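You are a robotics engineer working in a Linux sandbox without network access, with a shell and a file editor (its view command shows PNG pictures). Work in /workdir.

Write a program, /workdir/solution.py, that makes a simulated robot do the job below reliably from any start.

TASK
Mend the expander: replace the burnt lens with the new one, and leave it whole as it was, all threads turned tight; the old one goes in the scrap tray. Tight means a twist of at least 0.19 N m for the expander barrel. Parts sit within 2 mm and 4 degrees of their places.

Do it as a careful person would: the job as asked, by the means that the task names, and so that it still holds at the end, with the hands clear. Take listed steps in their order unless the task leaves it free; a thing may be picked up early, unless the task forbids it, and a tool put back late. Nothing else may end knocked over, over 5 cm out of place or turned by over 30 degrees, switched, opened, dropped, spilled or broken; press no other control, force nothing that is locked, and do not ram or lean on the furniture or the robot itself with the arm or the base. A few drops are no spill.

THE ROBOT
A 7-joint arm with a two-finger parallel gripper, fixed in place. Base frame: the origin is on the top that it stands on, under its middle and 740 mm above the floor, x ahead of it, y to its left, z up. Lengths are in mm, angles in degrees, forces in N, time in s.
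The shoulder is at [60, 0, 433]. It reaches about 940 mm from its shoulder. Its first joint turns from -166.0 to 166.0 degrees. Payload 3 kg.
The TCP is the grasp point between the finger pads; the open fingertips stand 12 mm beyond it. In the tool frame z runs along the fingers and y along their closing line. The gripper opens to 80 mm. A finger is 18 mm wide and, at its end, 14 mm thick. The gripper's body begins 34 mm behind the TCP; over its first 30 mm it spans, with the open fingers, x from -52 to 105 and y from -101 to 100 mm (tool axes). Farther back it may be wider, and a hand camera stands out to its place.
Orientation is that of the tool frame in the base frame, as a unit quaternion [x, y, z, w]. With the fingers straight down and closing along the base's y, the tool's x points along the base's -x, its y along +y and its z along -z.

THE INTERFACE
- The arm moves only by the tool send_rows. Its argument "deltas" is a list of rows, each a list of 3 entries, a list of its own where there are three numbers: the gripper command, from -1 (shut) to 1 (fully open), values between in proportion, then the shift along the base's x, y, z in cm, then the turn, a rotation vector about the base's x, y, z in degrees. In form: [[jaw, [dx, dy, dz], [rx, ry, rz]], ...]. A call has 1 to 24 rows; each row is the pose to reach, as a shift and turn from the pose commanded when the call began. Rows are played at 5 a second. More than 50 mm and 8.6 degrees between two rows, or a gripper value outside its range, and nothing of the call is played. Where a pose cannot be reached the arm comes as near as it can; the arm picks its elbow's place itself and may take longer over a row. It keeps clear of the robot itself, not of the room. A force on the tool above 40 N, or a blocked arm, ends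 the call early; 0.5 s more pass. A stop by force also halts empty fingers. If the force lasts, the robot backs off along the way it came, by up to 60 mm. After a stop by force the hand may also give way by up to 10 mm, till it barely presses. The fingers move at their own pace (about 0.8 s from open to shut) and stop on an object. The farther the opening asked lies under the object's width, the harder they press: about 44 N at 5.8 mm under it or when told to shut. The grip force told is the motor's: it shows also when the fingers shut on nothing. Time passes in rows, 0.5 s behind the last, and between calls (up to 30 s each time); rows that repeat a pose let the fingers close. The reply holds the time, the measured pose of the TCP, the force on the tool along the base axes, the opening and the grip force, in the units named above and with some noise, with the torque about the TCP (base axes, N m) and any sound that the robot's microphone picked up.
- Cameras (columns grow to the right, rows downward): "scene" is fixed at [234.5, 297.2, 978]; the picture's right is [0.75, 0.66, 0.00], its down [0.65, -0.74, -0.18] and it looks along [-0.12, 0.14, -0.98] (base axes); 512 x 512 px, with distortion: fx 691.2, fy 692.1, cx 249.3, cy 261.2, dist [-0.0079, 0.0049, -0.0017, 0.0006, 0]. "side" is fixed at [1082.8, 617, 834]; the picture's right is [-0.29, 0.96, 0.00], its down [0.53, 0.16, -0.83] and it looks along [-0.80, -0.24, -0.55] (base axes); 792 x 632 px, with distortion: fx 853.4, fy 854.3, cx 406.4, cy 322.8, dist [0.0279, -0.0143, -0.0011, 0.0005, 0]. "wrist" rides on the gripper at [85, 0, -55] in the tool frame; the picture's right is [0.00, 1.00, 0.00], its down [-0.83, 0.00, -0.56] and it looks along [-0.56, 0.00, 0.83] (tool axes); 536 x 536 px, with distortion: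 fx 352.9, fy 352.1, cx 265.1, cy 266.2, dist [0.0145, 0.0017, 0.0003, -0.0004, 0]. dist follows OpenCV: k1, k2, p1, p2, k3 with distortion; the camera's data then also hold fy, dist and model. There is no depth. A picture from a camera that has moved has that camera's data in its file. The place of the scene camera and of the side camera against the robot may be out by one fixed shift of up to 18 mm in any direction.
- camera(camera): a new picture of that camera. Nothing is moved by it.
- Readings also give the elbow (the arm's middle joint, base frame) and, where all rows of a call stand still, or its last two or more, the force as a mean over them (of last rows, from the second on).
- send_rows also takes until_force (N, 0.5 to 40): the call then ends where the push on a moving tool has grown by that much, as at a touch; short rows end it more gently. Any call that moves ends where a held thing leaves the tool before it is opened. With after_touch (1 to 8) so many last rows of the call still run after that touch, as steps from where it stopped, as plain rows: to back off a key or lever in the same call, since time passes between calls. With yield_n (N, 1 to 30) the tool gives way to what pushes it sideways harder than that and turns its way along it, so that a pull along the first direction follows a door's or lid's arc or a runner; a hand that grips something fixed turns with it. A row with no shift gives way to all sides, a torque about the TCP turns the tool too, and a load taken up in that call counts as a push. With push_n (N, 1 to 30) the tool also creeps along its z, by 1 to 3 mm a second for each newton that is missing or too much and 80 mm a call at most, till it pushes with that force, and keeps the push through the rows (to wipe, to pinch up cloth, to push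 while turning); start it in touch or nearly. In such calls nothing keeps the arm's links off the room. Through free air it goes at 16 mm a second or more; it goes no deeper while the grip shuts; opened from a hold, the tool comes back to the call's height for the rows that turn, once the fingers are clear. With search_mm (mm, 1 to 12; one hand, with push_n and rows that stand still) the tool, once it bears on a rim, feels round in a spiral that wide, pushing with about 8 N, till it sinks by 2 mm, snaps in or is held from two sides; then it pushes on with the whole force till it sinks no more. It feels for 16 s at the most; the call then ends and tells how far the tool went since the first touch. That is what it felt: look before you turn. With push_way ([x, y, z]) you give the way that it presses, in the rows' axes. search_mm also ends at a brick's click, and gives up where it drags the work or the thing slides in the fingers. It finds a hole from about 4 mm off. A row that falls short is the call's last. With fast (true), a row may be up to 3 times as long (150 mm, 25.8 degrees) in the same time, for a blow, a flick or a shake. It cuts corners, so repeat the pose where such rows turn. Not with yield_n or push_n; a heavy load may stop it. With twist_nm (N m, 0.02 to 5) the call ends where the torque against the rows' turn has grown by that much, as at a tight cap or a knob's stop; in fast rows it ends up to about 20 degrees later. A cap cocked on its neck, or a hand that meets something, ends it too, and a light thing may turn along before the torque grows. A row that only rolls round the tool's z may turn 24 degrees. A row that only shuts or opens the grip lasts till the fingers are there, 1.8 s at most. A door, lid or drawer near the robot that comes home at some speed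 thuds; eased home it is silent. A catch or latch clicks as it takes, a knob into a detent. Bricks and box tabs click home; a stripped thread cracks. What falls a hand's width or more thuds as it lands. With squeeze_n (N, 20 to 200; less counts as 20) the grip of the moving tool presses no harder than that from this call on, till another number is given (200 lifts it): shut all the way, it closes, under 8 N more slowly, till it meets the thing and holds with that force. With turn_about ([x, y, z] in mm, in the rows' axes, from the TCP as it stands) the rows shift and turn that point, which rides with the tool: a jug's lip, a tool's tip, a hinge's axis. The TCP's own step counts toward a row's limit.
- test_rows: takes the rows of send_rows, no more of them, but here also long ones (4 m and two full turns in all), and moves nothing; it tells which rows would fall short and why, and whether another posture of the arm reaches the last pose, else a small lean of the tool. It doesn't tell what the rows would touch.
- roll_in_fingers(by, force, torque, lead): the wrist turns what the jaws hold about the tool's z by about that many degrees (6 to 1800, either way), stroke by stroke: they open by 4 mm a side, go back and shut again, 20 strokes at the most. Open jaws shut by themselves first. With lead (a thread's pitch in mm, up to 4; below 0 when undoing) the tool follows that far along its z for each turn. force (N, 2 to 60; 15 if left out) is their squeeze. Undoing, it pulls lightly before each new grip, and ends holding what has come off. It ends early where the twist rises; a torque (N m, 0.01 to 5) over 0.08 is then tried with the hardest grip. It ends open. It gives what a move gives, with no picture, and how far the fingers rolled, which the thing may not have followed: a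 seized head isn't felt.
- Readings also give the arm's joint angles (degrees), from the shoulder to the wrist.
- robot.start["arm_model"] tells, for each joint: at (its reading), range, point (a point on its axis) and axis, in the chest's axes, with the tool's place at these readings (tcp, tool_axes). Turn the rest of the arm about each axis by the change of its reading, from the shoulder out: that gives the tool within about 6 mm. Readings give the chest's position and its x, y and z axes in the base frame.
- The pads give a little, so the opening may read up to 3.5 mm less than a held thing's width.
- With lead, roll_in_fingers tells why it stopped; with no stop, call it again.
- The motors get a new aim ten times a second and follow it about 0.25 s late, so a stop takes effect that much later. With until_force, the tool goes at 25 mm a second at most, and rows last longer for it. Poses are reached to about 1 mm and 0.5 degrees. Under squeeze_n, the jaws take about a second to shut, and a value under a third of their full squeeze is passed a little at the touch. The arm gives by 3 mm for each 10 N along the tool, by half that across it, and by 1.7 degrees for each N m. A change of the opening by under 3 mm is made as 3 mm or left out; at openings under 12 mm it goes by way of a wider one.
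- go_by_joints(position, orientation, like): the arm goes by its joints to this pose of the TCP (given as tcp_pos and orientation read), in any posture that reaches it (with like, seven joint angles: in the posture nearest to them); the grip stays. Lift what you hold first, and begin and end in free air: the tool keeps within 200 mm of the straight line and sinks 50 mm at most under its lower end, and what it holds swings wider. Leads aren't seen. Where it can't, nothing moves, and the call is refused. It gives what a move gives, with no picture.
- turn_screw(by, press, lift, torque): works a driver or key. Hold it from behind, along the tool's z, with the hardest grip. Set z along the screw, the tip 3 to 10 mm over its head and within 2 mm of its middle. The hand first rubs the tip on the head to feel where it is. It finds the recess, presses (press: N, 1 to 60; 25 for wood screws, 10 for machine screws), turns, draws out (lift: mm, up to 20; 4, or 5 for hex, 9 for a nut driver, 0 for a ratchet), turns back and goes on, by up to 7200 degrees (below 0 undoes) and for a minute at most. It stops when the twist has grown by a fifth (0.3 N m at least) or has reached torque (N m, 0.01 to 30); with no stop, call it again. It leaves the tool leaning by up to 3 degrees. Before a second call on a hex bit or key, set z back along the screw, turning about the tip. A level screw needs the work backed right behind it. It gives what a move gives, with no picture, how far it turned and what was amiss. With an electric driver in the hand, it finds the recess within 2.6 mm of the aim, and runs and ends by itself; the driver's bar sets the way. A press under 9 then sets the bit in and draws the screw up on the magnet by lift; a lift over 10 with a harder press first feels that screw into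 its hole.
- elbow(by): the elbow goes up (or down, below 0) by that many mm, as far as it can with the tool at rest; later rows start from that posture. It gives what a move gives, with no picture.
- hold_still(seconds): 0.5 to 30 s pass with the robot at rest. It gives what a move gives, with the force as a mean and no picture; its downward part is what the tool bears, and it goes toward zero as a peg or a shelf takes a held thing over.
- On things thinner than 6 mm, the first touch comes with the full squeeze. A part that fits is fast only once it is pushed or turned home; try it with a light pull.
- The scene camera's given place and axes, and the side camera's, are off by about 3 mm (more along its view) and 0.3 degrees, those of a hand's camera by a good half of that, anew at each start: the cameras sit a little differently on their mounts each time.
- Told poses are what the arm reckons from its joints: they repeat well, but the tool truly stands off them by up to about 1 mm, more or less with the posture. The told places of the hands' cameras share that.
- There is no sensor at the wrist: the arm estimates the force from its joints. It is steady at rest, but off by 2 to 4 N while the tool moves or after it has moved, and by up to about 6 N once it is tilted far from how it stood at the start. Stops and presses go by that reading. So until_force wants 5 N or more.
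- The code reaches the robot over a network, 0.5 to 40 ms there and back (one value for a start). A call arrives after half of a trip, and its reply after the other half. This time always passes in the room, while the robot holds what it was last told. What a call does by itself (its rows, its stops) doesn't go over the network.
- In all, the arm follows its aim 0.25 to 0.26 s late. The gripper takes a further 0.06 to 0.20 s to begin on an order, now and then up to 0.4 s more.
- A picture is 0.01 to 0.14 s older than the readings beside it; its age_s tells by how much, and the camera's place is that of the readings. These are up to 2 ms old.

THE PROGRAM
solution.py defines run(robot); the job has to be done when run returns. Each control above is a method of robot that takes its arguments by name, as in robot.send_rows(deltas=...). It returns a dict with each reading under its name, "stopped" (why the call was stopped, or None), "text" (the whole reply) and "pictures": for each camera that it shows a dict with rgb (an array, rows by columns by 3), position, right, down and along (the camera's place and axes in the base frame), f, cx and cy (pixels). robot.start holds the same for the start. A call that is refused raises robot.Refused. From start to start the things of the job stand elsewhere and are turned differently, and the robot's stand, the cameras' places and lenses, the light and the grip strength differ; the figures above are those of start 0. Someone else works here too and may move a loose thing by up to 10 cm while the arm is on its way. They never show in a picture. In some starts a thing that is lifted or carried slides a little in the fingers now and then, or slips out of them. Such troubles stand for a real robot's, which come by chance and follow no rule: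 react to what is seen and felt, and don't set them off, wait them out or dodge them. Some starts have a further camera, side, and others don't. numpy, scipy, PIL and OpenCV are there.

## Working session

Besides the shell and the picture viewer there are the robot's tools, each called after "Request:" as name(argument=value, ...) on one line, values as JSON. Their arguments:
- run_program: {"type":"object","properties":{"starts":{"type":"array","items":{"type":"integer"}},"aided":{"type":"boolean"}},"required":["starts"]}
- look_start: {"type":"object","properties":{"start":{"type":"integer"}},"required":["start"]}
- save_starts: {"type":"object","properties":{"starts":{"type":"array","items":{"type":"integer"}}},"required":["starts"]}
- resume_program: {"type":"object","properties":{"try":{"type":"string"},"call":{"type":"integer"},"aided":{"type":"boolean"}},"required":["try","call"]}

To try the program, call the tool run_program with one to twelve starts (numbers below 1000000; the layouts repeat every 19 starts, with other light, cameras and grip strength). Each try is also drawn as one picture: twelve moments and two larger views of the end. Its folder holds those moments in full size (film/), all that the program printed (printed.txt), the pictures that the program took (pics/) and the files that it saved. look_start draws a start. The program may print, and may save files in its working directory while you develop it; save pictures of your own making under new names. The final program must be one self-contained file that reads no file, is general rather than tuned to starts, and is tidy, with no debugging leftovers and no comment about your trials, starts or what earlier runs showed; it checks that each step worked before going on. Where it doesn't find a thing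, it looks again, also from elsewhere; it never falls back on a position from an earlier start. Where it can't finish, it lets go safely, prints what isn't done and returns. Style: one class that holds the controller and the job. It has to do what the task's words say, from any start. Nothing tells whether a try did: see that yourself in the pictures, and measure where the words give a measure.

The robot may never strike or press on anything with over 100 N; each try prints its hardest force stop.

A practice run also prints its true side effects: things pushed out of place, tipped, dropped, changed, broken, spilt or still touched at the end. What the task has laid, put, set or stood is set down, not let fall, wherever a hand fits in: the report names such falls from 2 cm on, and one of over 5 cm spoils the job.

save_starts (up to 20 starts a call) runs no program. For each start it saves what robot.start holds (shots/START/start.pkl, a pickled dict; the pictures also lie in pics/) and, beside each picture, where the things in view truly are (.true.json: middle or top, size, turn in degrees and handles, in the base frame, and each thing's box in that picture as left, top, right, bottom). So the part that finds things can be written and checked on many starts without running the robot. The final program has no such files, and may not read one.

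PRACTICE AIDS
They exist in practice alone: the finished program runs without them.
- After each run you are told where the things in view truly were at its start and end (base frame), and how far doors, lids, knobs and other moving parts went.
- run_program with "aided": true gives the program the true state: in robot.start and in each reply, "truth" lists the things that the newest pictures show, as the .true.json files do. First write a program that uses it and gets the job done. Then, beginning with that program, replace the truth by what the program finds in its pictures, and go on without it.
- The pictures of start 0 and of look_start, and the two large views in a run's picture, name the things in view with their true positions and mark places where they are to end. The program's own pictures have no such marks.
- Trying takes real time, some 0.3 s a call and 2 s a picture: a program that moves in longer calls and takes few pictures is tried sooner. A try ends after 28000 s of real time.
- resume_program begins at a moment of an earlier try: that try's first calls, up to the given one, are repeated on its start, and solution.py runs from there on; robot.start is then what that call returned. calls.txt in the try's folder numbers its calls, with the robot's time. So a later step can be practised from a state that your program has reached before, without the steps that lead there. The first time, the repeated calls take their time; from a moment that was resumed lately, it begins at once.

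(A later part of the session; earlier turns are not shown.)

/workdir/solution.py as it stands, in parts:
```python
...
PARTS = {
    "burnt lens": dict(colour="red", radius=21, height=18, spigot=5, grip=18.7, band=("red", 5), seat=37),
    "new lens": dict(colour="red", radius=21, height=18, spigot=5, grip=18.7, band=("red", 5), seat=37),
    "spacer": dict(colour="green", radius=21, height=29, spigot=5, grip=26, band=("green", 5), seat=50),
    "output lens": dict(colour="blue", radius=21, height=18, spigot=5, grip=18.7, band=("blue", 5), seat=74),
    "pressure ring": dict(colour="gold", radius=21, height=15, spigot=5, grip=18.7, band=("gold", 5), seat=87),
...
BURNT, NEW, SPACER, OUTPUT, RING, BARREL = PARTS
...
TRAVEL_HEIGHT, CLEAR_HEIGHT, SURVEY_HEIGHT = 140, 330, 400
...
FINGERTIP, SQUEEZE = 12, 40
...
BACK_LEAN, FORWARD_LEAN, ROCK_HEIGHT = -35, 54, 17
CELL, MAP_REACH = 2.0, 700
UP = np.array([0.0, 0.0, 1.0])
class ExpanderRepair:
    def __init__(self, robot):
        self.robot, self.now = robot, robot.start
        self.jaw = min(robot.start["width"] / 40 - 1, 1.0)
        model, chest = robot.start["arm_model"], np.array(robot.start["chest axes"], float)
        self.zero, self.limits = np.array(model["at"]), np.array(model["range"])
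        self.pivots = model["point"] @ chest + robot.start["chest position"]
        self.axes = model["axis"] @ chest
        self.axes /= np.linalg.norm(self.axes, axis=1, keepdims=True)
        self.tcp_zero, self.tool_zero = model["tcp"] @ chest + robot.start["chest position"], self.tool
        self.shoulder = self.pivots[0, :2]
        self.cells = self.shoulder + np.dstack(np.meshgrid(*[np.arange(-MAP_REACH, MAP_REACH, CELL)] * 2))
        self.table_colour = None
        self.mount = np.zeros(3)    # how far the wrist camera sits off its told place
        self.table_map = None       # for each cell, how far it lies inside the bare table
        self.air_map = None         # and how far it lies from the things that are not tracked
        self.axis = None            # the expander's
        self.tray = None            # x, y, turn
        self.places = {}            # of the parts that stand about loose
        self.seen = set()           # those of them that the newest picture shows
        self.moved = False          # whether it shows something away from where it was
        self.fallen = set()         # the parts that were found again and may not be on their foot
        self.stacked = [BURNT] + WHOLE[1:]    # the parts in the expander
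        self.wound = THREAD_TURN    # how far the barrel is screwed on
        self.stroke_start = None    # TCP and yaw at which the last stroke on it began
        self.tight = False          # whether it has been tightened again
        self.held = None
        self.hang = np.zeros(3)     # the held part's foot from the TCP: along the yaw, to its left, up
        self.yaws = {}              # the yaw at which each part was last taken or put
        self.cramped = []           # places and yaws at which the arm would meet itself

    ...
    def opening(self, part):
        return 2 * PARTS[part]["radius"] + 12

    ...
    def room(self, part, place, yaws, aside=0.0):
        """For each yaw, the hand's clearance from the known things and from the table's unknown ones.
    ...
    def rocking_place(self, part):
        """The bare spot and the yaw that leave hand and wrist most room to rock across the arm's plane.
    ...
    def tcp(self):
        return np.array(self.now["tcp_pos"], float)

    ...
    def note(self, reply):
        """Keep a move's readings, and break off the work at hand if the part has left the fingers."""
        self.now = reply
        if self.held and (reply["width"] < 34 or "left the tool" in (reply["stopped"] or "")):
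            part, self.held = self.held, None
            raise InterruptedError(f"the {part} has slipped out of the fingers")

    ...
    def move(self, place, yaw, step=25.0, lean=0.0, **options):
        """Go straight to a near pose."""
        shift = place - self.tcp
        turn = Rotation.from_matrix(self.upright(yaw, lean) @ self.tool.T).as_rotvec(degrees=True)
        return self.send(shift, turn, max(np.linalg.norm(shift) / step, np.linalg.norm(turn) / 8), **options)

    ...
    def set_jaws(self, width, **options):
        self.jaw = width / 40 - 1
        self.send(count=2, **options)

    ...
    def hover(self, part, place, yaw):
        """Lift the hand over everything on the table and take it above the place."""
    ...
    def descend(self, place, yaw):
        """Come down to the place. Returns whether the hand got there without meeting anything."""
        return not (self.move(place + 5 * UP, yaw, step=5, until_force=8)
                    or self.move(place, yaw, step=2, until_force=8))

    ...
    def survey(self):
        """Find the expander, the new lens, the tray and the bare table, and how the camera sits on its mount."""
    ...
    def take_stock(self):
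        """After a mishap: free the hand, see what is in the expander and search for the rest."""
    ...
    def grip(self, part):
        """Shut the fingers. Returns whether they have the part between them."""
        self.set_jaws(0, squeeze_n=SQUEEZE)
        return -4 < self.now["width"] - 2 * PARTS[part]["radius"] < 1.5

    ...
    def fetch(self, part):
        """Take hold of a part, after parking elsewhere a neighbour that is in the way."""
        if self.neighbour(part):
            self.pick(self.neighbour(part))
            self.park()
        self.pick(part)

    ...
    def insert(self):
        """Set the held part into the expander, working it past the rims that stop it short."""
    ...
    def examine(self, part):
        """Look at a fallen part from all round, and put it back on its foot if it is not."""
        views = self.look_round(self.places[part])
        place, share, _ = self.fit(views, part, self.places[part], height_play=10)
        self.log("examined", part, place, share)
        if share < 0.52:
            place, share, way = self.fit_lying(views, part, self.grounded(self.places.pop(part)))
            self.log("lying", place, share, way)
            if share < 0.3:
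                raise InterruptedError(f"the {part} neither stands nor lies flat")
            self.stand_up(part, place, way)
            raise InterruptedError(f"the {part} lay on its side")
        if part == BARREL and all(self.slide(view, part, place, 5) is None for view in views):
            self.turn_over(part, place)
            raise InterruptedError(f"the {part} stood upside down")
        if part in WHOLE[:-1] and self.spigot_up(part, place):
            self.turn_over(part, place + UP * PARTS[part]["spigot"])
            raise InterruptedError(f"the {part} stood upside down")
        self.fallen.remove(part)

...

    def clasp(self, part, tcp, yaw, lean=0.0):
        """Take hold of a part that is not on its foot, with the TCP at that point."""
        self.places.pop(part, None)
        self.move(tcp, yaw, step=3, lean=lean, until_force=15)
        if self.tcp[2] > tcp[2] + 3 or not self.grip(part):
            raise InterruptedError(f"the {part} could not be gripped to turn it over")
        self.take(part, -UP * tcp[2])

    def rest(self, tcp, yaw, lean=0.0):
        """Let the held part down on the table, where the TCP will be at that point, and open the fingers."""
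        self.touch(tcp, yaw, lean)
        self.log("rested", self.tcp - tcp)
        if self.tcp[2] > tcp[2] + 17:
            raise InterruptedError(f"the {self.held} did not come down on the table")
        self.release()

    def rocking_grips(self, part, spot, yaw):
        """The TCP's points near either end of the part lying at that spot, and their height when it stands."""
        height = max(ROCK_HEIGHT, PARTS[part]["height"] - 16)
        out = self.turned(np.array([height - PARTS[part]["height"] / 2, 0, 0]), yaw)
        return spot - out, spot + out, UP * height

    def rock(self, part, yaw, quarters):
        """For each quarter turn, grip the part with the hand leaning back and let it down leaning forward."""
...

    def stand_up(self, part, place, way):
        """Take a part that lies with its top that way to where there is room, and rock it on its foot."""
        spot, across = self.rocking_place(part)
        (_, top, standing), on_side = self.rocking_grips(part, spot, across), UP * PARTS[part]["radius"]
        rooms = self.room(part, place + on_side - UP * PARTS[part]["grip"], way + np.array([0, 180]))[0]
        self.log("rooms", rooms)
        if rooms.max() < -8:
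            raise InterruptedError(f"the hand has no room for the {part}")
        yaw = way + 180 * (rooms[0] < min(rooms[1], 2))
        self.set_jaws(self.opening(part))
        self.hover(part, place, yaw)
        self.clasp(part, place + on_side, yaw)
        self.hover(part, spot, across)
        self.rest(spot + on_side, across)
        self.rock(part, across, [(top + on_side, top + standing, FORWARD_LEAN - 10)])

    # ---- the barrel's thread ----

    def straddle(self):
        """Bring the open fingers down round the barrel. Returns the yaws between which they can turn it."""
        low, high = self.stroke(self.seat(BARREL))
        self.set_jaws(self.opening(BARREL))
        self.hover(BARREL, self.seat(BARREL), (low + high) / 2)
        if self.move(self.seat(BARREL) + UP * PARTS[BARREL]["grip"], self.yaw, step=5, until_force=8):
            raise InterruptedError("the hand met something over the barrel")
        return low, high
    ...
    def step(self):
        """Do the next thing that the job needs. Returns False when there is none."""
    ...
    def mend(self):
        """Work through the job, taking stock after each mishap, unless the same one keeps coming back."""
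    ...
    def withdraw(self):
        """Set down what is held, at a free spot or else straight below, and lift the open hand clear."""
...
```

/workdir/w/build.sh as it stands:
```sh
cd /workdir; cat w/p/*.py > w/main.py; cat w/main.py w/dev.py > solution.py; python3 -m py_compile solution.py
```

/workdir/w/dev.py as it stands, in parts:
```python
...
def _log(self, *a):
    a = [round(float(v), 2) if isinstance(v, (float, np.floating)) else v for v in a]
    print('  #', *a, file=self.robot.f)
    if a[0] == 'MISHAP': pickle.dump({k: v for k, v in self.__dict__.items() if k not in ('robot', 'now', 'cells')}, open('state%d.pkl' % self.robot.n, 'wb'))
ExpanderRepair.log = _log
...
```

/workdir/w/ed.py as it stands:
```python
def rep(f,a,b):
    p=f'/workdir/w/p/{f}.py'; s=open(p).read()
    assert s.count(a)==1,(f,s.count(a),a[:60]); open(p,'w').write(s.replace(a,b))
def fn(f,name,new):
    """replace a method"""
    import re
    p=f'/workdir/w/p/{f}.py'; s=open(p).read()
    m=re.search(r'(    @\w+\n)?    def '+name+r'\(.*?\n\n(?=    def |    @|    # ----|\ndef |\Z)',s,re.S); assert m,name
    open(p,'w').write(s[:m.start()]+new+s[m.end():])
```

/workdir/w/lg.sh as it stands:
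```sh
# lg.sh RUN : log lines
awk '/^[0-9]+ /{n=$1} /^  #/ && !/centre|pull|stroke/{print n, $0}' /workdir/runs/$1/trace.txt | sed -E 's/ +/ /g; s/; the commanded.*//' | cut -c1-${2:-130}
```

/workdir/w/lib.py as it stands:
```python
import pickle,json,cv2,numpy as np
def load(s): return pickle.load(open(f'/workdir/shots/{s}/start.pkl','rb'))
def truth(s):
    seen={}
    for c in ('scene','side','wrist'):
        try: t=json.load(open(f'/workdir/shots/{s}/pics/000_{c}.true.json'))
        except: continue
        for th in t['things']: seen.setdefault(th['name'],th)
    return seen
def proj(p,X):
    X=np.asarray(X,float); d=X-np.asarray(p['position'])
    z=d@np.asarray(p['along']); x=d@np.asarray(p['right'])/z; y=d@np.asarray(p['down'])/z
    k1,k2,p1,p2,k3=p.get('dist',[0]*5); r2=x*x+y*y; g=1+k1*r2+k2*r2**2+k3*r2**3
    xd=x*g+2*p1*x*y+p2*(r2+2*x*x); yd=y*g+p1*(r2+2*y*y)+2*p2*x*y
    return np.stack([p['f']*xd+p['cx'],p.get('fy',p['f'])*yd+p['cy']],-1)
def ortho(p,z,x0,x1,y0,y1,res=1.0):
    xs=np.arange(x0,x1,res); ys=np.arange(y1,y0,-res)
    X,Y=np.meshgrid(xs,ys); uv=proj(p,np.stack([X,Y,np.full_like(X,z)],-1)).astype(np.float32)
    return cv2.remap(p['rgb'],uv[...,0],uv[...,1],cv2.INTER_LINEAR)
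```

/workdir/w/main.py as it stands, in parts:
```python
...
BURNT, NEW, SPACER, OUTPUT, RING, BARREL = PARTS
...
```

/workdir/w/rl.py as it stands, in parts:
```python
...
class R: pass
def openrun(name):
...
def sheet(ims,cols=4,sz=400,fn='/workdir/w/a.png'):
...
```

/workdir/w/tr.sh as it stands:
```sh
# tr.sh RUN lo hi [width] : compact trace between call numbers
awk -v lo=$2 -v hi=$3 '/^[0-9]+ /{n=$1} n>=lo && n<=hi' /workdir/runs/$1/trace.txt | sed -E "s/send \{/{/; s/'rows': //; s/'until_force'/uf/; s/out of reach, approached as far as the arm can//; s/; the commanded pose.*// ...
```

```bash
cd /workdir/w && python3 - <<'E'
from ed import *
fn('7job','grip','''    def grip(self, part, endwise=False):
        """Shut the fingers. Returns whether they have the part between them."""
        self.set_jaws(0, squeeze_n=SQUEEZE)
        self.width = self.now["width"]
        if endwise:
            return -9 < self.width - PARTS[part]["height"] < 3
        return -4 < self.width - 2 * PARTS[part]["radius"] < 1.5

''')
rep('5move','reply["width"] < 34','reply["width"] < self.width - 7')
rep('0head','''        self.hang = np.zeros(3) ''','''        self.width = 0.0            # of the fingers when they last shut
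        self.hang = np.zeros(3) ''')
rep('7job','def clasp(self, part, tcp, yaw, lean=0.0):','def clasp(self, part, tcp, yaw, lean=0.0, endwise=False):')
rep('7job','if self.tcp[2] > tcp[2] + 3 or not self.grip(part):','if self.tcp[2] > tcp[2] + 3 or not self.grip(part, endwise):')
fn('7job','stand_up','''    def stand_up(self, part, place, way):
        """Take a part that lies with its top that way to where there is room, and rock it on its foot.

        It is taken there by its ends if the fingers have no room at its sides.
        """
        spot, across = self.rocking_place(part)
        (_, top, standing), on_side = self.rocking_grips(part, spot, across), UP * PARTS[part]["radius"]
        turns = np.array([0, 180] if part == BARREL else [0, 180, 90, 270])
        rooms = self.room(part, place + on_side - UP * PARTS[part]["grip"], way + turns)[0]
        self.log("rooms", rooms)
        if rooms.max() < -8:
            raise InterruptedError(f"the hand has no room for the {part}")
        turn = turns[np.argmax(np.minimum(rooms, 2) - np.arange(len(turns)))]
        self.set_jaws(self.opening(part))
        self.hover(part, place, way + turn)
        self.clasp(part, place + on_side, way + turn, endwise=turn % 180 > 0)
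        self.hover(part, spot, across + turn % 180)
        self.rest(spot + on_side, across + turn % 180)
        if turn % 180:
            self.set_jaws(self.opening(part))
            self.hover(part, spot, across)
            self.descend(spot + on_side, across)
        self.rock(part, across, [(top + on_side, top + standing, FORWARD_LEAN - 10)])

''')
E
cat > mkres.py <<'E'
import sys,pickle,zlib,base64,os,numpy as np
sys.path.insert(0,'/workdir/w')
from lib import load
run,n=sys.argv[1:3]; os.system('sh /workdir/w/build.sh')
S=pickle.load(open(f'/workdir/runs/{run}/state{n}.pkl','rb'))
for k in ('table_map','air_map'): S[k]=np.round(S[k]/2).astype(np.int16)*2
sc={k:v for k,v in load(int(run.split('start')[1])%19)['pictures']['scene'].items() if k!='rgb'}
blob=base64.b64encode(zlib.compress(pickle.dumps((S,sc)),9))
open('/workdir/solution.py','a').write(f'''
import zlib, base64
def _run(robot):
    S, sc = pickle.loads(zlib.decompress(base64.b64decode({blob!r})))
    e = ExpanderRepair.__new__(ExpanderRepair); e.width = 0.0; e.__dict__.update(S); e.robot = robot; e.now = robot.hold_still(seconds=0.5)
    robot.start = dict(robot.start, pictures=dict(scene=sc))
    e.table_map = e.table_map.astype(np.float32); e.air_map = e.air_map.astype(np.float32)
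    e.cells = e.shoulder + np.dstack(np.meshgrid(*[np.arange(-MAP_REACH, MAP_REACH, CELL)] * 2))
    e.survey = e.take_stock
    try: e.mend(); print('mended')
    except Exception as error: print('Stopped', error); e.log(traceback.format_exc()); e.withdraw()
''')
E
python3 mkres.py 073_start1 143; ls -la ../solution.py; sed -n '140,146p' ../runs/073_start1/calls.txt | cut -c1-100
```

```text
-rw-r--r-- 1 agent agent 214292 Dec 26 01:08 ../solution.py
140 209.0 s send_rows
141 210.9 s send_rows
142 210.9 s camera
143 213.2 s send_rows
144 213.2 s camera
145 217.0 s go_by_joints
146 218.9 s go_by_joints
```

Request:
resume_program(try="073_start1", call=143, aided=true)

```text
start 1: the program ran to its end; ended at 455 s after 138 calls; force stops 0; side effects: none; picture: runs/076_start1/film.png
truly, at the start (base frame, mm): new lens middle [30.0, -475.0, 9.0], turned 64.0 degrees; output lens middle [97.0, -280.0, 83.0], turned -90.0 degrees; pressure ring middle [97.0, -280.0, 95.0], turned -90.0 degrees; expander barrel middle [97.0, -280.0, 69.0], turned -90.0 degrees; exp scrap top [163.0, -451.0, 4.0], turned -103.0 degrees; scrap tray middle [163.0, -451.0, 13.0], turned -103.0 degrees; slotted post middle [207.0, -635.0, 55.0], turned -92.0 degrees; guard roof middle [62.0, -670.0, 16.0], turned -90.0 degrees; beam dump middle [207.0, -725.0, 18.0], turned -90.0 degrees
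truly, at the end (base frame, mm): new lens middle [98.0, -280.0, 46.0], turned 65.0 degrees; spacer tube middle [98.0, -280.0, 65.0], turned 2.0 degrees; output lens middle [117.0, -395.0, 21.0], turned 25.0 degrees; pressure ring middle [-143.0, -356.0, 8.0], turned -1.0 degrees; expander barrel middle [-30.0, -289.0, 39.0], turned -94.0 degrees; burnt lens middle [174.0, -456.0, 13.0], turned 174.0 degrees; exp scrap top [175.0, -455.0, 4.0], turned -105.0 degrees; scrap tray middle [175.0, -455.0, 13.0], turned -105.0 degrees; slotted post middle [207.0, -635.0, 55.0], turned -92.0 degrees; guard roof middle [62.0, -670.0, 16.0], turned -90.0 degrees; expander leaflet middle [396.0, -194.0, 133.0], turned -93.0 degrees; beam dump middle [207.0, -725.0, 18.0], turned -90.0 degrees
Taking stock: the hand has no room for the output lens.
Stopped Can't pickle <class '<run_path>.ExpanderRepair'>: import of module '<run_path>' failed
```

```bash
cd /workdir; sh w/lg.sh 076_start1 200 | tail -8; sed -i "s/if k not in ('robot', 'now', 'cells')}, open('state/if k not in ('robot', 'now', 'cells', 'survey')}, open('state/" w/dev.py; cd w; cat > t2.py <<'E'
from rl import *
r=R(); r.start=load(1); e=ExpanderRepair(r)
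e.__dict__.update(pickle.load(open('/workdir/runs/073_start1/state268.pkl','rb')))
print(e.tray,e.places,e.stacked)
pl=np.array([117,-395,0.]); yaws=np.arange(-180,180,10.)
k,u=e.room(OUTPUT,pl+UP*2.3,yaws); print(np.c_[yaws,k].T.round(0))
E
python3 t2.py
```

```text
122 # lowered spacer [ 97.18 -280.59 50. ] -0.1
125 # seated spacer [0.12 0.09] 0.94
137 # examined output lens [ 122.19 -407.25 7.98] 0.12
137 # lying [ 117.18 -395.36 0. ] 0.64 -64.35
137 # rocking place (array([ -60.1, -470. , 0. ]), np.float64(-24.322719978203565)) 7.6
137 # rooms [-100. -13.34 -16. -16. ]
137 # MISHAP the hand has no room for the output lens
137 # Traceback (most recent call last):
[ 173.13 -456.21   74.05] {'barrel': array([ -30.81, -290.09,    0.  ]), 'pressure ring': array([-138.21, -353.41,    0.  ]), 'burnt lens': array([ 175.74, -455.87,    4.  ])} ['new lens', 'spacer']
[[-180. -170. -160. -150. -140. -130. -120. -110. -100.  -90.  -80.  -70.  -60.  -50.  -40.  -30.  -20.  -10.    0.   10.   20.   30.   40.   50.   60.   70.   80.   90.  100.  110.  120.  130.
   140.  150.  160.  170.]
 [ -11.  -12.  -16.  -16.  -16.  -16.  -16.  -16.  -15.  -12.   -7. -100. -100. -100. -100. -100. -100. -100.  -11.  -12.  -16.  -16.  -16.  -16.  -16.  -16.  -15.  -18.  -16.  -18.   -7.    7.
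    10.   14.    3.  -13.]]
```

```bash
cd /workdir/w && python3 - <<'E'
from ed import *
fn('7job','stand_up','''    def stand_up(self, part, place, way):
        """Take a part that lies with its top that way to where there is room, and rock it on its foot.

        If the fingers have no room at its sides, they take it a little askew or by its ends.
        """
        spot, across = self.rocking_place(part)
        (_, top, standing), on_side = self.rocking_grips(part, spot, across), UP * PARTS[part]["radius"]
        turns = np.add.outer([0, 180] if part == BARREL else [0, 180, 90, 270], [0, -12, 12, -25, 25]).ravel()
        rooms = self.room(part, place + on_side - UP * PARTS[part]["grip"], way + turns)[0]
        self.log("rooms", rooms)
        if rooms.max() < -8:
            raise InterruptedError(f"the hand has no room for the {part}")
        turn = turns[np.argmax(np.minimum(rooms, 4) - 0.1 * np.arange(len(turns)))]
        endwise = round(turn / 90) % 2
        self.set_jaws(self.opening(part))
        self.hover(part, place, way + turn)
        self.clasp(part, place + on_side, way + turn, endwise=endwise)
        self.hover(part, spot, across + 90 * endwise)
        self.rest(spot + on_side, across + 90 * endwise)
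        if endwise:
            self.set_jaws(self.opening(part))
            self.hover(part, spot, across)
            self.descend(spot + on_side, across)
        self.rock(part, across, [(top + on_side, top + standing, FORWARD_LEAN - 10)])

''')
E
python3 mkres.py 073_start1 143
```

```text
(no output)
```

Request:
resume_program(try="073_start1", call=143, aided=true)

```text
start 1: the program ran to its end; ended at 1143 s after 528 calls; force stops 0; side effects: none; picture: runs/077_start1/film.png
truly, at the start (base frame, mm): new lens middle [30.0, -475.0, 9.0], turned 64.0 degrees; output lens middle [97.0, -280.0, 83.0], turned -90.0 degrees; pressure ring middle [97.0, -280.0, 95.0], turned -90.0 degrees; expander barrel middle [97.0, -280.0, 69.0], turned -90.0 degrees; exp scrap top [163.0, -451.0, 4.0], turned -103.0 degrees; scrap tray middle [163.0, -451.0, 13.0], turned -103.0 degrees; slotted post middle [207.0, -635.0, 55.0], turned -92.0 degrees; guard roof middle [62.0, -670.0, 16.0], turned -90.0 degrees; beam dump middle [207.0, -725.0, 18.0], turned -90.0 degrees
truly, at the end (base frame, mm): new lens middle [97.0, -280.0, 46.0], turned 65.0 degrees; spacer tube middle [97.0, -281.0, 65.0], turned 3.0 degrees; output lens middle [97.0, -281.0, 83.0], turned -79.0 degrees; pressure ring middle [97.0, -280.0, 95.0], turned 52.0 degrees; expander barrel middle [97.0, -280.0, 69.0], turned -94.0 degrees; burnt lens middle [173.0, -457.0, 13.0], turned 174.0 degrees; exp scrap top [175.0, -455.0, 4.0], turned -106.0 degrees; scrap tray middle [175.0, -455.0, 13.0], turned -106.0 degrees; slotted post middle [207.0, -635.0, 55.0], turned -92.0 degrees
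Taking stock: the output lens lay on its side.
Taking stock: the output lens stood upside down.
Taking stock: the pressure ring stood upside down.
Taking stock: the pressure ring was not where the fingers felt for it.
mended
```

```bash
cd /workdir; sh w/lg.sh 077_start1 130 | sed -n '/^137/,$p' | grep -v "stock\|seated\|hold\|lowered" | head -40
```

```text
(no output)
```

```bash
cd /workdir; sh w/lg.sh 077_start1 130 | grep -v "stock\|seated\|hold\|lowered" | sed -n '6,50p'; tail -1 runs/077_start1/trace.txt | cut -c1-50; grep -o " R[0-9]* " runs/077_start1/trace.txt | tail -1
```

```text
134 # examined output lens [ 122.93 -402. -0.12] 0.21
134 # lying [ 117.55 -395.8 0. ] 0.69 295.54
134 # rocking place (array([ -60.1, -470. , 0. ]), np.float64(-24.322719978203565)) 7.6
134 # rooms [-100. -8.26 -100. -14.68 -100. -13.31 -13.21 2.61 -16.58 7.41 -16. -16. -16. -10.17 -16. -16. -16. -16. -10.17 -16. ]
143 # rested [ 0.1 0.3 -0.5]
150 # rested [-0.49 -0. 8.6 ]
155 # MISHAP the output lens lay on its side
156 # identified output lens [ -54.99 -466.91 0. ] spot
187 # examined output lens [ -56.8 -467.08 -5.34] 0.75
194 # felt 31.5
197 # rocking place (array([ -20.1, -430. , 0. ]), np.float64(-0.539183728628231)) 7.9
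207 # rested [-0.1 0.22 -0.4 ]
213 # rested [-0.2 -0.08 1.7 ]
220 # rested [-0.7 -0.12 1.6 ]
224 # identified output lens [ -12.16 -429.7 0. ] spot
225 # MISHAP the output lens stood upside down
257 # examined output lens [ -10.63 -430.07 -0.68] 0.75
264 # felt 0.0
273 # inspect output lens [ -10.5 -430.19 -0.68] [-0.19 1.38 0. ] 0.89
301 # examined pressure ring [-143.57 -357.04 -5.58] 0.97
308 # felt 32.1
311 # rocking place (array([ -80.1, -440. , 0. ]), np.float64(-27.650124219930134)) 26.0
321 # rested [-0.18 -0.31 -0.5 ]
327 # rested [0.02 0.69 0.4 ]
334 # rested [-0.72 -0.29 1.8 ]
338 # identified pressure ring [ -70.68 -444.64 0. ] spot
339 # MISHAP the pressure ring stood upside down
371 # examined pressure ring [ -72.07 -444.49 -1.16] 1.0
378 # felt 0.0
381 # MISHAP the pressure ring was not where the fingers felt for it
412 # examined pressure ring [ -54.43 -531.25 -0.85] 1.0
419 # felt 0.0
428 # inspect pressure ring [ -53.91 -530.85 -0.85] [-0.89 -0.22 0. ] 1.0
453 # inspect barrel [ -30.71 -290.65 0. ] [0.37 0.54 0. ] 0.96
522 # twist 1447.02 0.73 -0.14
528 camera []
 R1201 
```

```bash
cd /workdir; cat > w/side.py <<'E'

import random
NM = {'spacer': 'spacer tube', 'output lens': 'output lens', 'pressure ring': 'pressure ring', 'burnt lens': 'burnt lens', 'barrel': 'expander barrel', 'new lens': 'new lens'}
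_room = ExpanderRepair.room
def room(e, part, place, yaws, aside=0.0):
    k, u = _room(e, part, place, yaws, aside)
    if len(yaws) == 20 and k[10:].max() > 0: k[:10] = -50
    return k, u
ExpanderRepair.room = room
def _run(robot):
    e = ExpanderRepair(robot); e.move(np.r_[e.tcp[:2], CLEAR_HEIGHT], e.yaw); e.survey()
    part = random.choice([NEW, RING, RING, SPACER, SPACER])
    if part != NEW:
        e.step()
        while e.stacked[-1] != part: e.step()
    e.fetch(part); spot, across = e.rocking_place(part)
    (foot, top, standing), on_side = e.rocking_grips(part, spot, across), UP * PARTS[part]['radius']
    e.hover(part, foot, across); e.rest(foot - UP * e.hang[2], across)
    e.rock(part, across, [(foot + standing, foot + on_side, FORWARD_LEAN)])
    for _ in range(5):
        try:
            e.take_stock(); t = robot.truth[NM[part]]; print('HARNESS', part, t['centre'], t['tilt'])
            e.examine(part); break
        except InterruptedError as x: print(x); e.log('MISHAP', x)
    e.withdraw()
E
sh w/build.sh; cat w/side.py >> solution.py
```

```text
(no output)
```

Request:
run_program(starts=[1,4,10,12,14,16,17,18], aided=true)

```text
start 1: the program ran to its end; ended at 378 s after 214 calls; force stops 0; side effects: none; picture: runs/078_start1/film.png
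truly, at the start (base frame, mm): new lens middle [30.0, -475.0, 9.0], turned 64.0 degrees; output lens middle [97.0, -280.0, 83.0], turned -90.0 degrees; pressure ring middle [97.0, -280.0, 95.0], turned -90.0 degrees; expander barrel middle [97.0, -280.0, 69.0], turned -90.0 degrees; exp scrap top [163.0, -451.0, 4.0], turned -103.0 degrees; scrap tray middle [163.0, -451.0, 13.0], turned -103.0 degrees; slotted post middle [207.0, -635.0, 55.0], turned -92.0 degrees; guard roof middle [62.0, -670.0, 16.0], turned -90.0 degrees; beam dump middle [207.0, -725.0, 18.0], turned -90.0 degrees
truly, at the end (base frame, mm): new lens middle [30.0, -475.0, 9.0], turned 64.0 degrees; spacer tube middle [97.0, -280.0, 65.0], turned -90.0 degrees; output lens middle [97.0, -280.0, 83.0], turned -90.0 degrees; pressure ring middle [-96.0, -435.0, 7.0], turned 125.0 degrees; expander barrel middle [-30.0, -289.0, 39.0], turned -93.0 degrees; burnt lens middle [97.0, -280.0, 46.0], turned -90.0 degrees; exp scrap top [163.0, -451.0, 4.0], turned -103.0 degrees; scrap tray middle [163.0, -451.0, 13.0], turned -103.0 degrees; guard roof middle [62.0, -670.0, 16.0], turned -90.0 degrees; slotted post middle [207.0, -635.0, 55.0], turned -92.0 degrees; knurled nut middle [-38.0, -817.0, 15.0], turned -90.0 degrees; beam dump middle [207.0, -725.0, 18.0], turned -90.0 degrees
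HARNESS pressure ring [-92.0, -461.0, 21.0] 90
the pressure ring lay on its side
HARNESS pressure ring [-93.0, -436.0, 8.0] 0

start 4: the program ran to its end; ended at 366 s after 226 calls; force stops 0; side effects: exp lens on the floor; picture: runs/078_start4/film.png
truly, at the start (base frame, mm): new lens middle [180.0, -280.0, 9.0], turned 153.0 degrees; output lens middle [97.0, -280.0, 83.0], turned -90.0 degrees; pressure ring middle [97.0, -280.0, 95.0], turned -90.0 degrees; expander barrel middle [97.0, -280.0, 69.0], turned -90.0 degrees; exp scrap top [175.0, -489.0, 4.0], turned -88.0 degrees; scrap tray middle [175.0, -489.0, 13.0], turned -88.0 degrees; slotted post middle [207.0, -635.0, 55.0], turned -92.0 degrees; expander leaflet middle [364.0, -250.0, 133.0], turned -95.0 degrees
truly, at the end (base frame, mm): new lens middle [292.0, -1090.0, -719.0], turned 123.0 degrees; output lens middle [97.0, -280.0, 83.0], turned -90.0 degrees; pressure ring middle [97.0, -280.0, 95.0], turned -90.0 degrees; expander barrel middle [97.0, -280.0, 69.0], turned -90.0 degrees; exp scrap top [175.0, -489.0, 4.0], turned -88.0 degrees; expander leaflet middle [364.0, -250.0, 133.0], turned -95.0 degrees; scrap tray middle [175.0, -489.0, 13.0], turned -88.0 degrees; slotted post middle [207.0, -635.0, 55.0], turned -92.0 degrees
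HARNESS new lens [-53.0, -411.0, 21.0] 90
the new lens could not be gripped to turn it over
  ! 103 send 330  ['heard: thud']
  ! 105 go_b 400  ['heard: thud, thud']
HARNESS new lens [292.0, -1090.0, -719.0] 90
the new lens neither stands nor lies flat
not found: new lens
not found: new lens
not found: new lens

start 10: the program ran to its end; ended at 472 s after 263 calls; force stops 0; side effects: none; picture: runs/078_start10/film.png
truly, at the start (base frame, mm): new lens middle [378.0, -21.0, 9.0], turned 133.0 degrees; output lens middle [280.0, 47.0, 83.0], turned 0.0 degrees; pressure ring middle [280.0, 47.0, 95.0], turned 0.0 degrees; expander barrel middle [280.0, 47.0, 69.0], turned 0.0 degrees; exp scrap top [496.0, 13.0, 4.0], turned -84.0 degrees; scrap tray middle [496.0, 13.0, 13.0], turned -84.0 degrees; guard roof middle [670.0, 12.0, 16.0], turned 0.0 degrees
truly, at the end (base frame, mm): new lens middle [378.0, -21.0, 9.0], turned 133.0 degrees; spacer tube middle [430.0, -146.0, 15.0], turned -92.0 degrees; output lens middle [482.0, -111.0, 9.0], turned -27.0 degrees; pressure ring middle [410.0, -90.0, 8.0], turned 57.0 degrees; expander barrel middle [290.0, -130.0, 39.0], turned -3.0 degrees; burnt lens middle [280.0, 47.0, 46.0], turned 0.0 degrees; exp scrap top [496.0, 13.0, 4.0], turned -84.0 degrees; scrap tray middle [496.0, 13.0, 13.0], turned -84.0 degrees; guard roof middle [670.0, 12.0, 16.0], turned 0.0 degrees; slotted post middle [635.0, 157.0, 55.0], turned -2.0 degrees
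HARNESS spacer [420.0, -150.0, 21.0] 90
the spacer lay on its side
HARNESS spacer [430.0, -146.0, 15.0] 0

start 12: the program ran to its end; ended at 153 s after 98 calls; force stops 0; side effects: none; picture: runs/078_start12/film.png
truly, at the start (base frame, mm): new lens middle [49.0, 349.0, 9.0], turned -9.0 degrees; output lens middle [153.0, 330.0, 83.0], turned 90.0 degrees; pressure ring middle [153.0, 330.0, 95.0], turned 90.0 degrees; expander barrel middle [153.0, 330.0, 69.0], turned 90.0 degrees; exp scrap top [129.0, 543.0, 4.0], turned 88.0 degrees; scrap tray middle [129.0, 543.0, 13.0], turned 88.0 degrees; slotted post middle [43.0, 685.0, 55.0], turned 88.0 degrees; guard roof middle [188.0, 720.0, 16.0], turned 90.0 degrees; expander leaflet middle [-131.0, 447.0, 133.0], turned 99.0 degrees
truly, at the end (base frame, mm): new lens middle [49.0, 349.0, 9.0], turned -9.0 degrees; spacer tube middle [153.0, 330.0, 65.0], turned 90.0 degrees; output lens middle [153.0, 330.0, 83.0], turned 90.0 degrees; pressure ring middle [199.0, 377.0, 15.0], turned -143.0 degrees; expander barrel middle [270.0, 380.0, 39.0], turned -165.0 degrees; burnt lens middle [153.0, 330.0, 46.0], turned 90.0 degrees; exp scrap top [129.0, 543.0, 4.0], turned 88.0 degrees; scrap tray middle [129.0, 543.0, 13.0], turned 88.0 degrees; expander leaflet middle [-131.0, 447.0, 133.0], turned 99.0 degrees; slotted post middle [43.0, 685.0, 55.0], turned 88.0 degrees; guard roof middle [188.0, 720.0, 16.0], turned 90.0 degrees; beam dump middle [43.0, 775.0, 18.0], turned 90.0 degrees
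  ! 95 go_b 138 the held thing left the tool; the commanded p ['heard: thud']
_quat().tolist()))
                                      ^^^^^^^^^^^^^^^^^^^^^^^^^^^^^^^^^^^^^^^^^^^^^^^^^^^^^^^^^^^^^^
  File "solution.py", line 506, in note
    raise InterruptedError(f"the {part} has slipped out of the fingers")
InterruptedError: the pressure ring has slipped out of the fingers

start 14: the program ran to its end; ended at 488 s after 272 calls; force stops 0; side effects: exp ring is still touched; picture: runs/078_start14/film.png
truly, at the start (base frame, mm): new lens middle [38.0, -449.0, 9.0], turned 152.0 degrees; output lens middle [97.0, -280.0, 83.0], turned -90.0 degrees; pressure ring middle [97.0, -280.0, 95.0], turned -90.0 degrees; expander barrel middle [97.0, -280.0, 69.0], turned -90.0 degrees; exp scrap top [206.0, -402.0, 4.0], turned -53.0 degrees; guard roof middle [62.0, -670.0, 16.0], turned -90.0 degrees
truly, at the end (base frame, mm): new lens middle [38.0, -449.0, 9.0], turned 152.0 degrees; spacer tube middle [97.0, -280.0, 65.0], turned -90.0 degrees; output lens middle [98.0, -280.0, 83.0], turned -90.0 degrees; pressure ring middle [187.0, -359.0, 396.0], turned -166.0 degrees; expander barrel middle [-30.0, -290.0, 39.0], turned -94.0 degrees; burnt lens middle [97.0, -280.0, 46.0], turned -90.0 degrees; exp scrap top [206.0, -402.0, 4.0], turned -53.0 degrees; expander leaflet middle [403.0, -389.0, 133.0], turned -88.0 degrees; scrap tray middle [206.0, -402.0, 13.0], turned -53.0 degrees; slotted post middle [207.0, -635.0, 55.0], turned -92.0 degrees
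HARNESS pressure ring [-78.0, -482.0, 21.0] 90
the pressure ring has slipped out of the fingers
not found: pressure ring
not found: pressure ring
not found: pressure ring
not found: pressure ring

start 16: the program ran to its end; ended at 460 s after 263 calls; force stops 0; side effects: none; picture: runs/078_start16/film.png
truly, at the start (base frame, mm): new lens middle [27.0, -398.0, 9.0], turned -161.0 degrees; output lens middle [97.0, -280.0, 83.0], turned -90.0 degrees; pressure ring middle [97.0, -280.0, 95.0], turned -90.0 degrees; expander barrel middle [97.0, -280.0, 69.0], turned -90.0 degrees; exp scrap top [188.0, -436.0, 4.0], turned -84.0 degrees; expander leaflet middle [381.0, -274.0, 133.0], turned -84.0 degrees; scrap tray middle [188.0, -436.0, 13.0], turned -84.0 degrees; slotted post middle [207.0, -635.0, 55.0], turned -92.0 degrees
truly, at the end (base frame, mm): new lens middle [27.0, -398.0, 9.0], turned -161.0 degrees; spacer tube middle [-76.0, -490.0, 15.0], turned 157.0 degrees; output lens middle [50.0, -470.0, 9.0], turned -123.0 degrees; pressure ring middle [-49.0, -399.0, 8.0], turned -131.0 degrees; expander barrel middle [-29.0, -269.0, 39.0], turned -104.0 degrees; burnt lens middle [97.0, -280.0, 46.0], turned -90.0 degrees; exp scrap top [188.0, -436.0, 4.0], turned -84.0 degrees; guard roof middle [62.0, -670.0, 16.0], turned -90.0 degrees; scrap tray middle [188.0, -436.0, 13.0], turned -84.0 degrees; slotted post middle [207.0, -635.0, 55.0], turned -92.0 degrees; beam dump middle [207.0, -725.0, 18.0], turned -90.0 degrees
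HARNESS spacer [-80.0, -490.0, 21.0] 90
the spacer lay on its side
HARNESS spacer [-76.0, -490.0, 15.0] 0

start 17: the program ran to its end; ended at 385 s after 216 calls; force stops 0; side effects: none; picture: runs/078_start17/film.png
truly, at the start (base frame, mm): new lens middle [186.0, -254.0, 9.0], turned 31.0 degrees; output lens middle [97.0, -280.0, 83.0], turned -90.0 degrees; pressure ring middle [97.0, -280.0, 95.0], turned -90.0 degrees; expander barrel middle [97.0, -280.0, 69.0], turned -90.0 degrees; exp scrap top [101.0, -466.0, 4.0], turned -60.0 degrees; scrap tray middle [101.0, -466.0, 13.0], turned -60.0 degrees; slotted post middle [207.0, -635.0, 55.0], turned -92.0 degrees; expander leaflet middle [355.0, -159.0, 133.0], turned -83.0 degrees
truly, at the end (base frame, mm): new lens middle [186.0, -254.0, 9.0], turned 31.0 degrees; spacer tube middle [97.0, -280.0, 65.0], turned -90.0 degrees; pressure ring middle [-82.0, -446.0, 8.0], turned 130.0 degrees; expander barrel middle [-30.0, -290.0, 39.0], turned -94.0 degrees; burnt lens middle [97.0, -280.0, 46.0], turned -90.0 degrees; exp scrap top [101.0, -466.0, 4.0], turned -60.0 degrees; scrap tray middle [101.0, -466.0, 13.0], turned -60.0 degrees; guard roof middle [62.0, -670.0, 16.0], turned -90.0 degrees; slotted post middle [207.0, -635.0, 55.0], turned -92.0 degrees; beam dump middle [207.0, -725.0, 18.0], turned -90.0 degrees
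HARNESS pressure ring [-91.0, -442.0, 21.0] 90
the pressure ring lay on its side
HARNESS pressure ring [-82.0, -446.0, 8.0] 0

start 18: the program ran to its end; ended at 469 s after 296 calls; force stops 0; side effects: none; picture: runs/078_start18/film.png
truly, at the start (base frame, mm): new lens middle [273.0, -64.0, 9.0], turned -81.0 degrees; output lens middle [280.0, 97.0, 83.0], turned 0.0 degrees; pressure ring middle [280.0, 97.0, 95.0], turned 0.0 degrees; expander barrel middle [280.0, 97.0, 69.0], turned 0.0 degrees; exp scrap top [478.0, 146.0, 4.0], turned -116.0 degrees; scrap tray middle [478.0, 146.0, 13.0], turned -116.0 degrees; slotted post middle [635.0, 207.0, 55.0], turned -2.0 degrees; expander leaflet middle [209.0, 384.0, 133.0], turned 12.0 degrees
truly, at the end (base frame, mm): new lens middle [273.0, -64.0, 9.0], turned -81.0 degrees; spacer tube middle [280.0, 97.0, 65.0], turned 0.0 degrees; output lens middle [500.0, -97.0, 21.0], turned -152.0 degrees; pressure ring middle [505.0, -107.0, 21.0], turned -152.0 degrees; expander barrel middle [382.0, 17.0, 39.0], turned 14.0 degrees; burnt lens middle [280.0, 97.0, 46.0], turned 0.0 degrees; exp scrap top [478.0, 146.0, 4.0], turned -116.0 degrees; scrap tray middle [478.0, 146.0, 13.0], turned -116.0 degrees; expander leaflet middle [209.0, 384.0, 133.0], turned 12.0 degrees; slotted post middle [635.0, 207.0, 55.0], turned -2.0 degrees; guard roof middle [670.0, 62.0, 16.0], turned 0.0 degrees
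  ! 104 send 18 row 5: the arm was blocked (forearm on someth ['the forearm leant on something, up to 28 N']
the parts in the expander lay askew
the parts in the expander lay askew
the parts in the expander lay askew
the parts in the expander lay askew
the parts in the expander lay askew
```

```bash
cd /workdir; sh w/tr.sh 078_start4 94 103 170; sh w/lg.sh 078_start14 | grep -A3 rooms | cut -c1-150;  n=$(sh w/lg.sh 078_start14 | grep rooms | cut -d' ' -f1); sh w/tr.sh 078_start14 $((n+4)) $((n+12)) 170;  sh w/lg.sh 078_start18 | grep "rocking"; sh w/tr.sh 078_start18 104 104 200
```

```text
94 go_b {} R218 t170.9 p[-60.1,-420.0,139.6] yaw -35.9 tilt 0.2 F[-1.6,-0.8,0.3] w54.1 0.1 q[-101,19,-3,147,4,12,106]  
95 {uf: 8,(23,0.35,[0.3,0.1,-113.6])} R223 t176.1 p[-59.9,-419.4,26.6] yaw -35.7 tilt 0.3 F[-0.9,0.3,1.2] w54.1 0.1 q[-103,40,0,139,14,0,97]  
96 {uf: 8,(3,0.35,[0.1,-0.5,-5.6])} R225 t177.2 p[-59.3,-420.9,21.0] yaw -36.3 tilt 0.3 F[-2.0,-1.4,-0.7] w54.1 0.1 q[-102,42,0,138,15,0,98]  
97 {uf: 15,(5,0.35,[6.0,-3.7,0.0],[20.4,28.1,0.3])} R226 t178.7 p[-53.6,-424.6,21.5] yaw -36.0 tilt 34.7 F[-1.3,1.3,-0.6] w54.1 0.0 q[-45,61,-40,126,25,31,113]  
98 {'squeeze_n': 40,(2,-1.0,[0.0,0.0,0.0])} R228 t180.2 p[-53.1,-424.3,21.2] yaw -35.9 tilt 34.8 F[-1.0,0.8,-0.6] w12.0 30.3 q[-45,61,-40,126,25,31,113]  
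99 {(6,-1.0,[0.0,0.0,118.8])} R230 t182.0 p[-53.1,-423.4,139.2] yaw -35.9 tilt 34.8 F[-1.0,-0.5,-0.7] w12.0 29.5 q[-27,55,-59,134,30,43,104]  
100 {(5,-1.0,[0.0,0.0,0.0],[-20.5,-28.1,-0.1])} R232 t183.5 p[-52.8,-423.9,139.2] yaw -36.2 tilt 0.1 F[-0.8,-0.4,0.5] w12.0 29.4 q[-52,30,-43,142,56,24,71]  
101 camera [('new lens',[-54.0,-426.0,139.0],90)]
102 {(10,-1.0,[0.0,0.0,190.8])} R240 t187.5 p[-53.0,-423.4,330.6] yaw -36.2 tilt 0.1 F[-1.7,-1.1,-0.1] w12.0 30.0 q[8,24,-113,145,29,49,89]  
  # MISHAP the new lens could not be gripped to turn it over
103 {(2,np.float64(0.25),[0.0,0.0,0.0])} R242 t188.8 p[-53.2,-424.0,330.5] yaw -35.6 tilt 0.2 F[-1.9,-0.1,0.8] w49.9 0.1 q[8,24,-113,145,29,49,88]  ['heard: thud']
146 # rooms [ -50. -50. -50. -50. -50. -50. -50. -50. -50. -50. 37. 37. -100. 48.59 -100. 37. 37. 37. 37. 37. ]
152 # MISHAP the pressure ring has slipped out of the fingers
165 # seated output lens [1.39 0.35] 0.88
182 # stock ['burnt lens', 'spacer', 'output lens'] {'new lens': array([ 38.82, -447.11, 0. ]), 'barrel': array([ -28.04, -287.24,
150 {uf: 15,(24,0.35,[-0.1,0.0,-118.8])} R318 t253.1 p[-77.9,-480.3,21.1] yaw -105.7 tilt 0.4 F[-0.6,0.9,1.4] w52.7 0.0 q[-106,44,0,128,-2,6,-178]  
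151 {'squeeze_n': 40,(2,-1.0,[0.0,0.0,0.0])} R320 t254.4 p[-78.0,-480.5,21.0] yaw -105.8 tilt 0.4 F[-0.2,0.9,1.2] w14.6 40.1 q[-106,44,0,127,-2,6,-178]  
152 {(7,-1.0,[0.0,0.0,122.0])} R322 t256.3 p[-77.9,-479.5,143.0] yaw -105.8 tilt 0.2 F[-0.3,1.1,-2.9] w0.0 31.7 q[-106,24,0,136,-1,18,-179]  
  # MISHAP the pressure ring has slipped out of the fingers
153 {(2,np.float64(0.25),[0.0,0.0,0.0])} R329 t262.0 p[-77.8,-480.3,142.6] yaw -105.8 tilt 0.1 F[0.2,-0.4,-0.7] w3.2 0.1 q[-107,24,0,136,0,19,-179]  
154 camera [('pressure ring',[-79.0,-480.0,140.0],82),('knurled nut',[-38.0,-817.0,15.0],0),('knurled nut',[-38.0,-859.0,15.0],0)]
155 go_b {} R335 t265.1 p[-33.4,-485.1,147.9] yaw -101.5 tilt 14.9 F[-0.7,-0.1,-0.9] w3.6 0.1 q[-96,23,-8,139,-49,6,-135]  
156 go_b {} R338 t266.9 p[34.7,-416.9,139.9] yaw -94.2 tilt 14.6 F[2.2,-0.3,0.2] w4.0 0.0 q[-89,22,-15,142,-101,-4,-86]  
157 go_b {} R340 t268.8 p[97.0,-279.4,141.0] yaw -75.6 tilt 0.2 F[-0.7,0.6,-0.4] w4.3 0.2 q[-66,21,-25,147,-144,-15,-48]  
158 {(2,np.float64(0.25),[-0.1,-0.4,45.0])} R342 t269.8 p[96.7,-279.9,186.2] yaw -74.9 tilt 0.1 F[1.9,1.7,0.3] w4.7 0.2 q[-51,15,-37,147,-153,-22,-38]  
95 # rocking place (array([509.9 , -90.12, 0. ]), np.float64(118.69006752597979)) 13.79
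104 {uf: 15,(5,np.float64(0.34),[0.3,-0.1,-14.5],[-30.7,-16.6,0.3])} R232 t165.5 p[514.3,-98.0,18.3] yaw 118.4 tilt 33.7 F[1.6,2.0,1.1] w53.6 0.1 q[39,61,-31,138,19,-20,66] stopped in row 5: the arm w
```

```bash
cd /workdir; sh w/lg.sh 078_start18 | sed -n '/rocking/,$p' | head -14; cd w; cat > t2.py <<'E'
from rl import *
e,P=openrun('078_start18')
ns=[n for n in sorted(P) if n>104][:8]
sheet([(n,P[n]['rgb']) for n in ns],cols=4,sz=330)
print({k:(t['centre'],t['tilt']) for k,t in P[ns[-1]]['truth'].items() if 'lens' in k or 'ring' in k or 'spacer' in k})
E
python3 t2.py
```

```text
95 # rocking place (array([509.9 , -90.12, 0. ]), np.float64(118.69006752597979)) 13.79
102 # rested [-0.26 0.06 13.1 ]
108 # rested [-0.26 0.36 1.4 ]
126 # seated pressure ring [-5.49 4.74] 0.11
126 # seated pressure ring [ 1.68 -1.18] 0.08
126 # seated pressure ring [-1.65 8.62] 0.06
126 # seated pressure ring [ 8.81 12.57] 0.07
151 # MISHAP the parts in the expander lay askew
162 # seated pressure ring [-6.06 5.72] 0.08
162 # seated pressure ring [ 1.98 -0.56] 0.08
162 # seated pressure ring [-0.97 7.81] 0.08
162 # seated pressure ring [4.49 3.01] 0.08
187 # MISHAP the parts in the expander lay askew
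198 # seated pressure ring [-6.38 4.98] 0.11
{'new lens': ([273.0, -64.0, 9.0], 0), 'output lens': ([500.0, -97.0, 21.0], 90), 'pressure ring': ([505.0, -107.0, 21.0], 90), 'spacer tube': ([280.0, 98.0, 65.0], 0), 'burnt lens': ([280.0, 97.0, 46.0], 0)}
```

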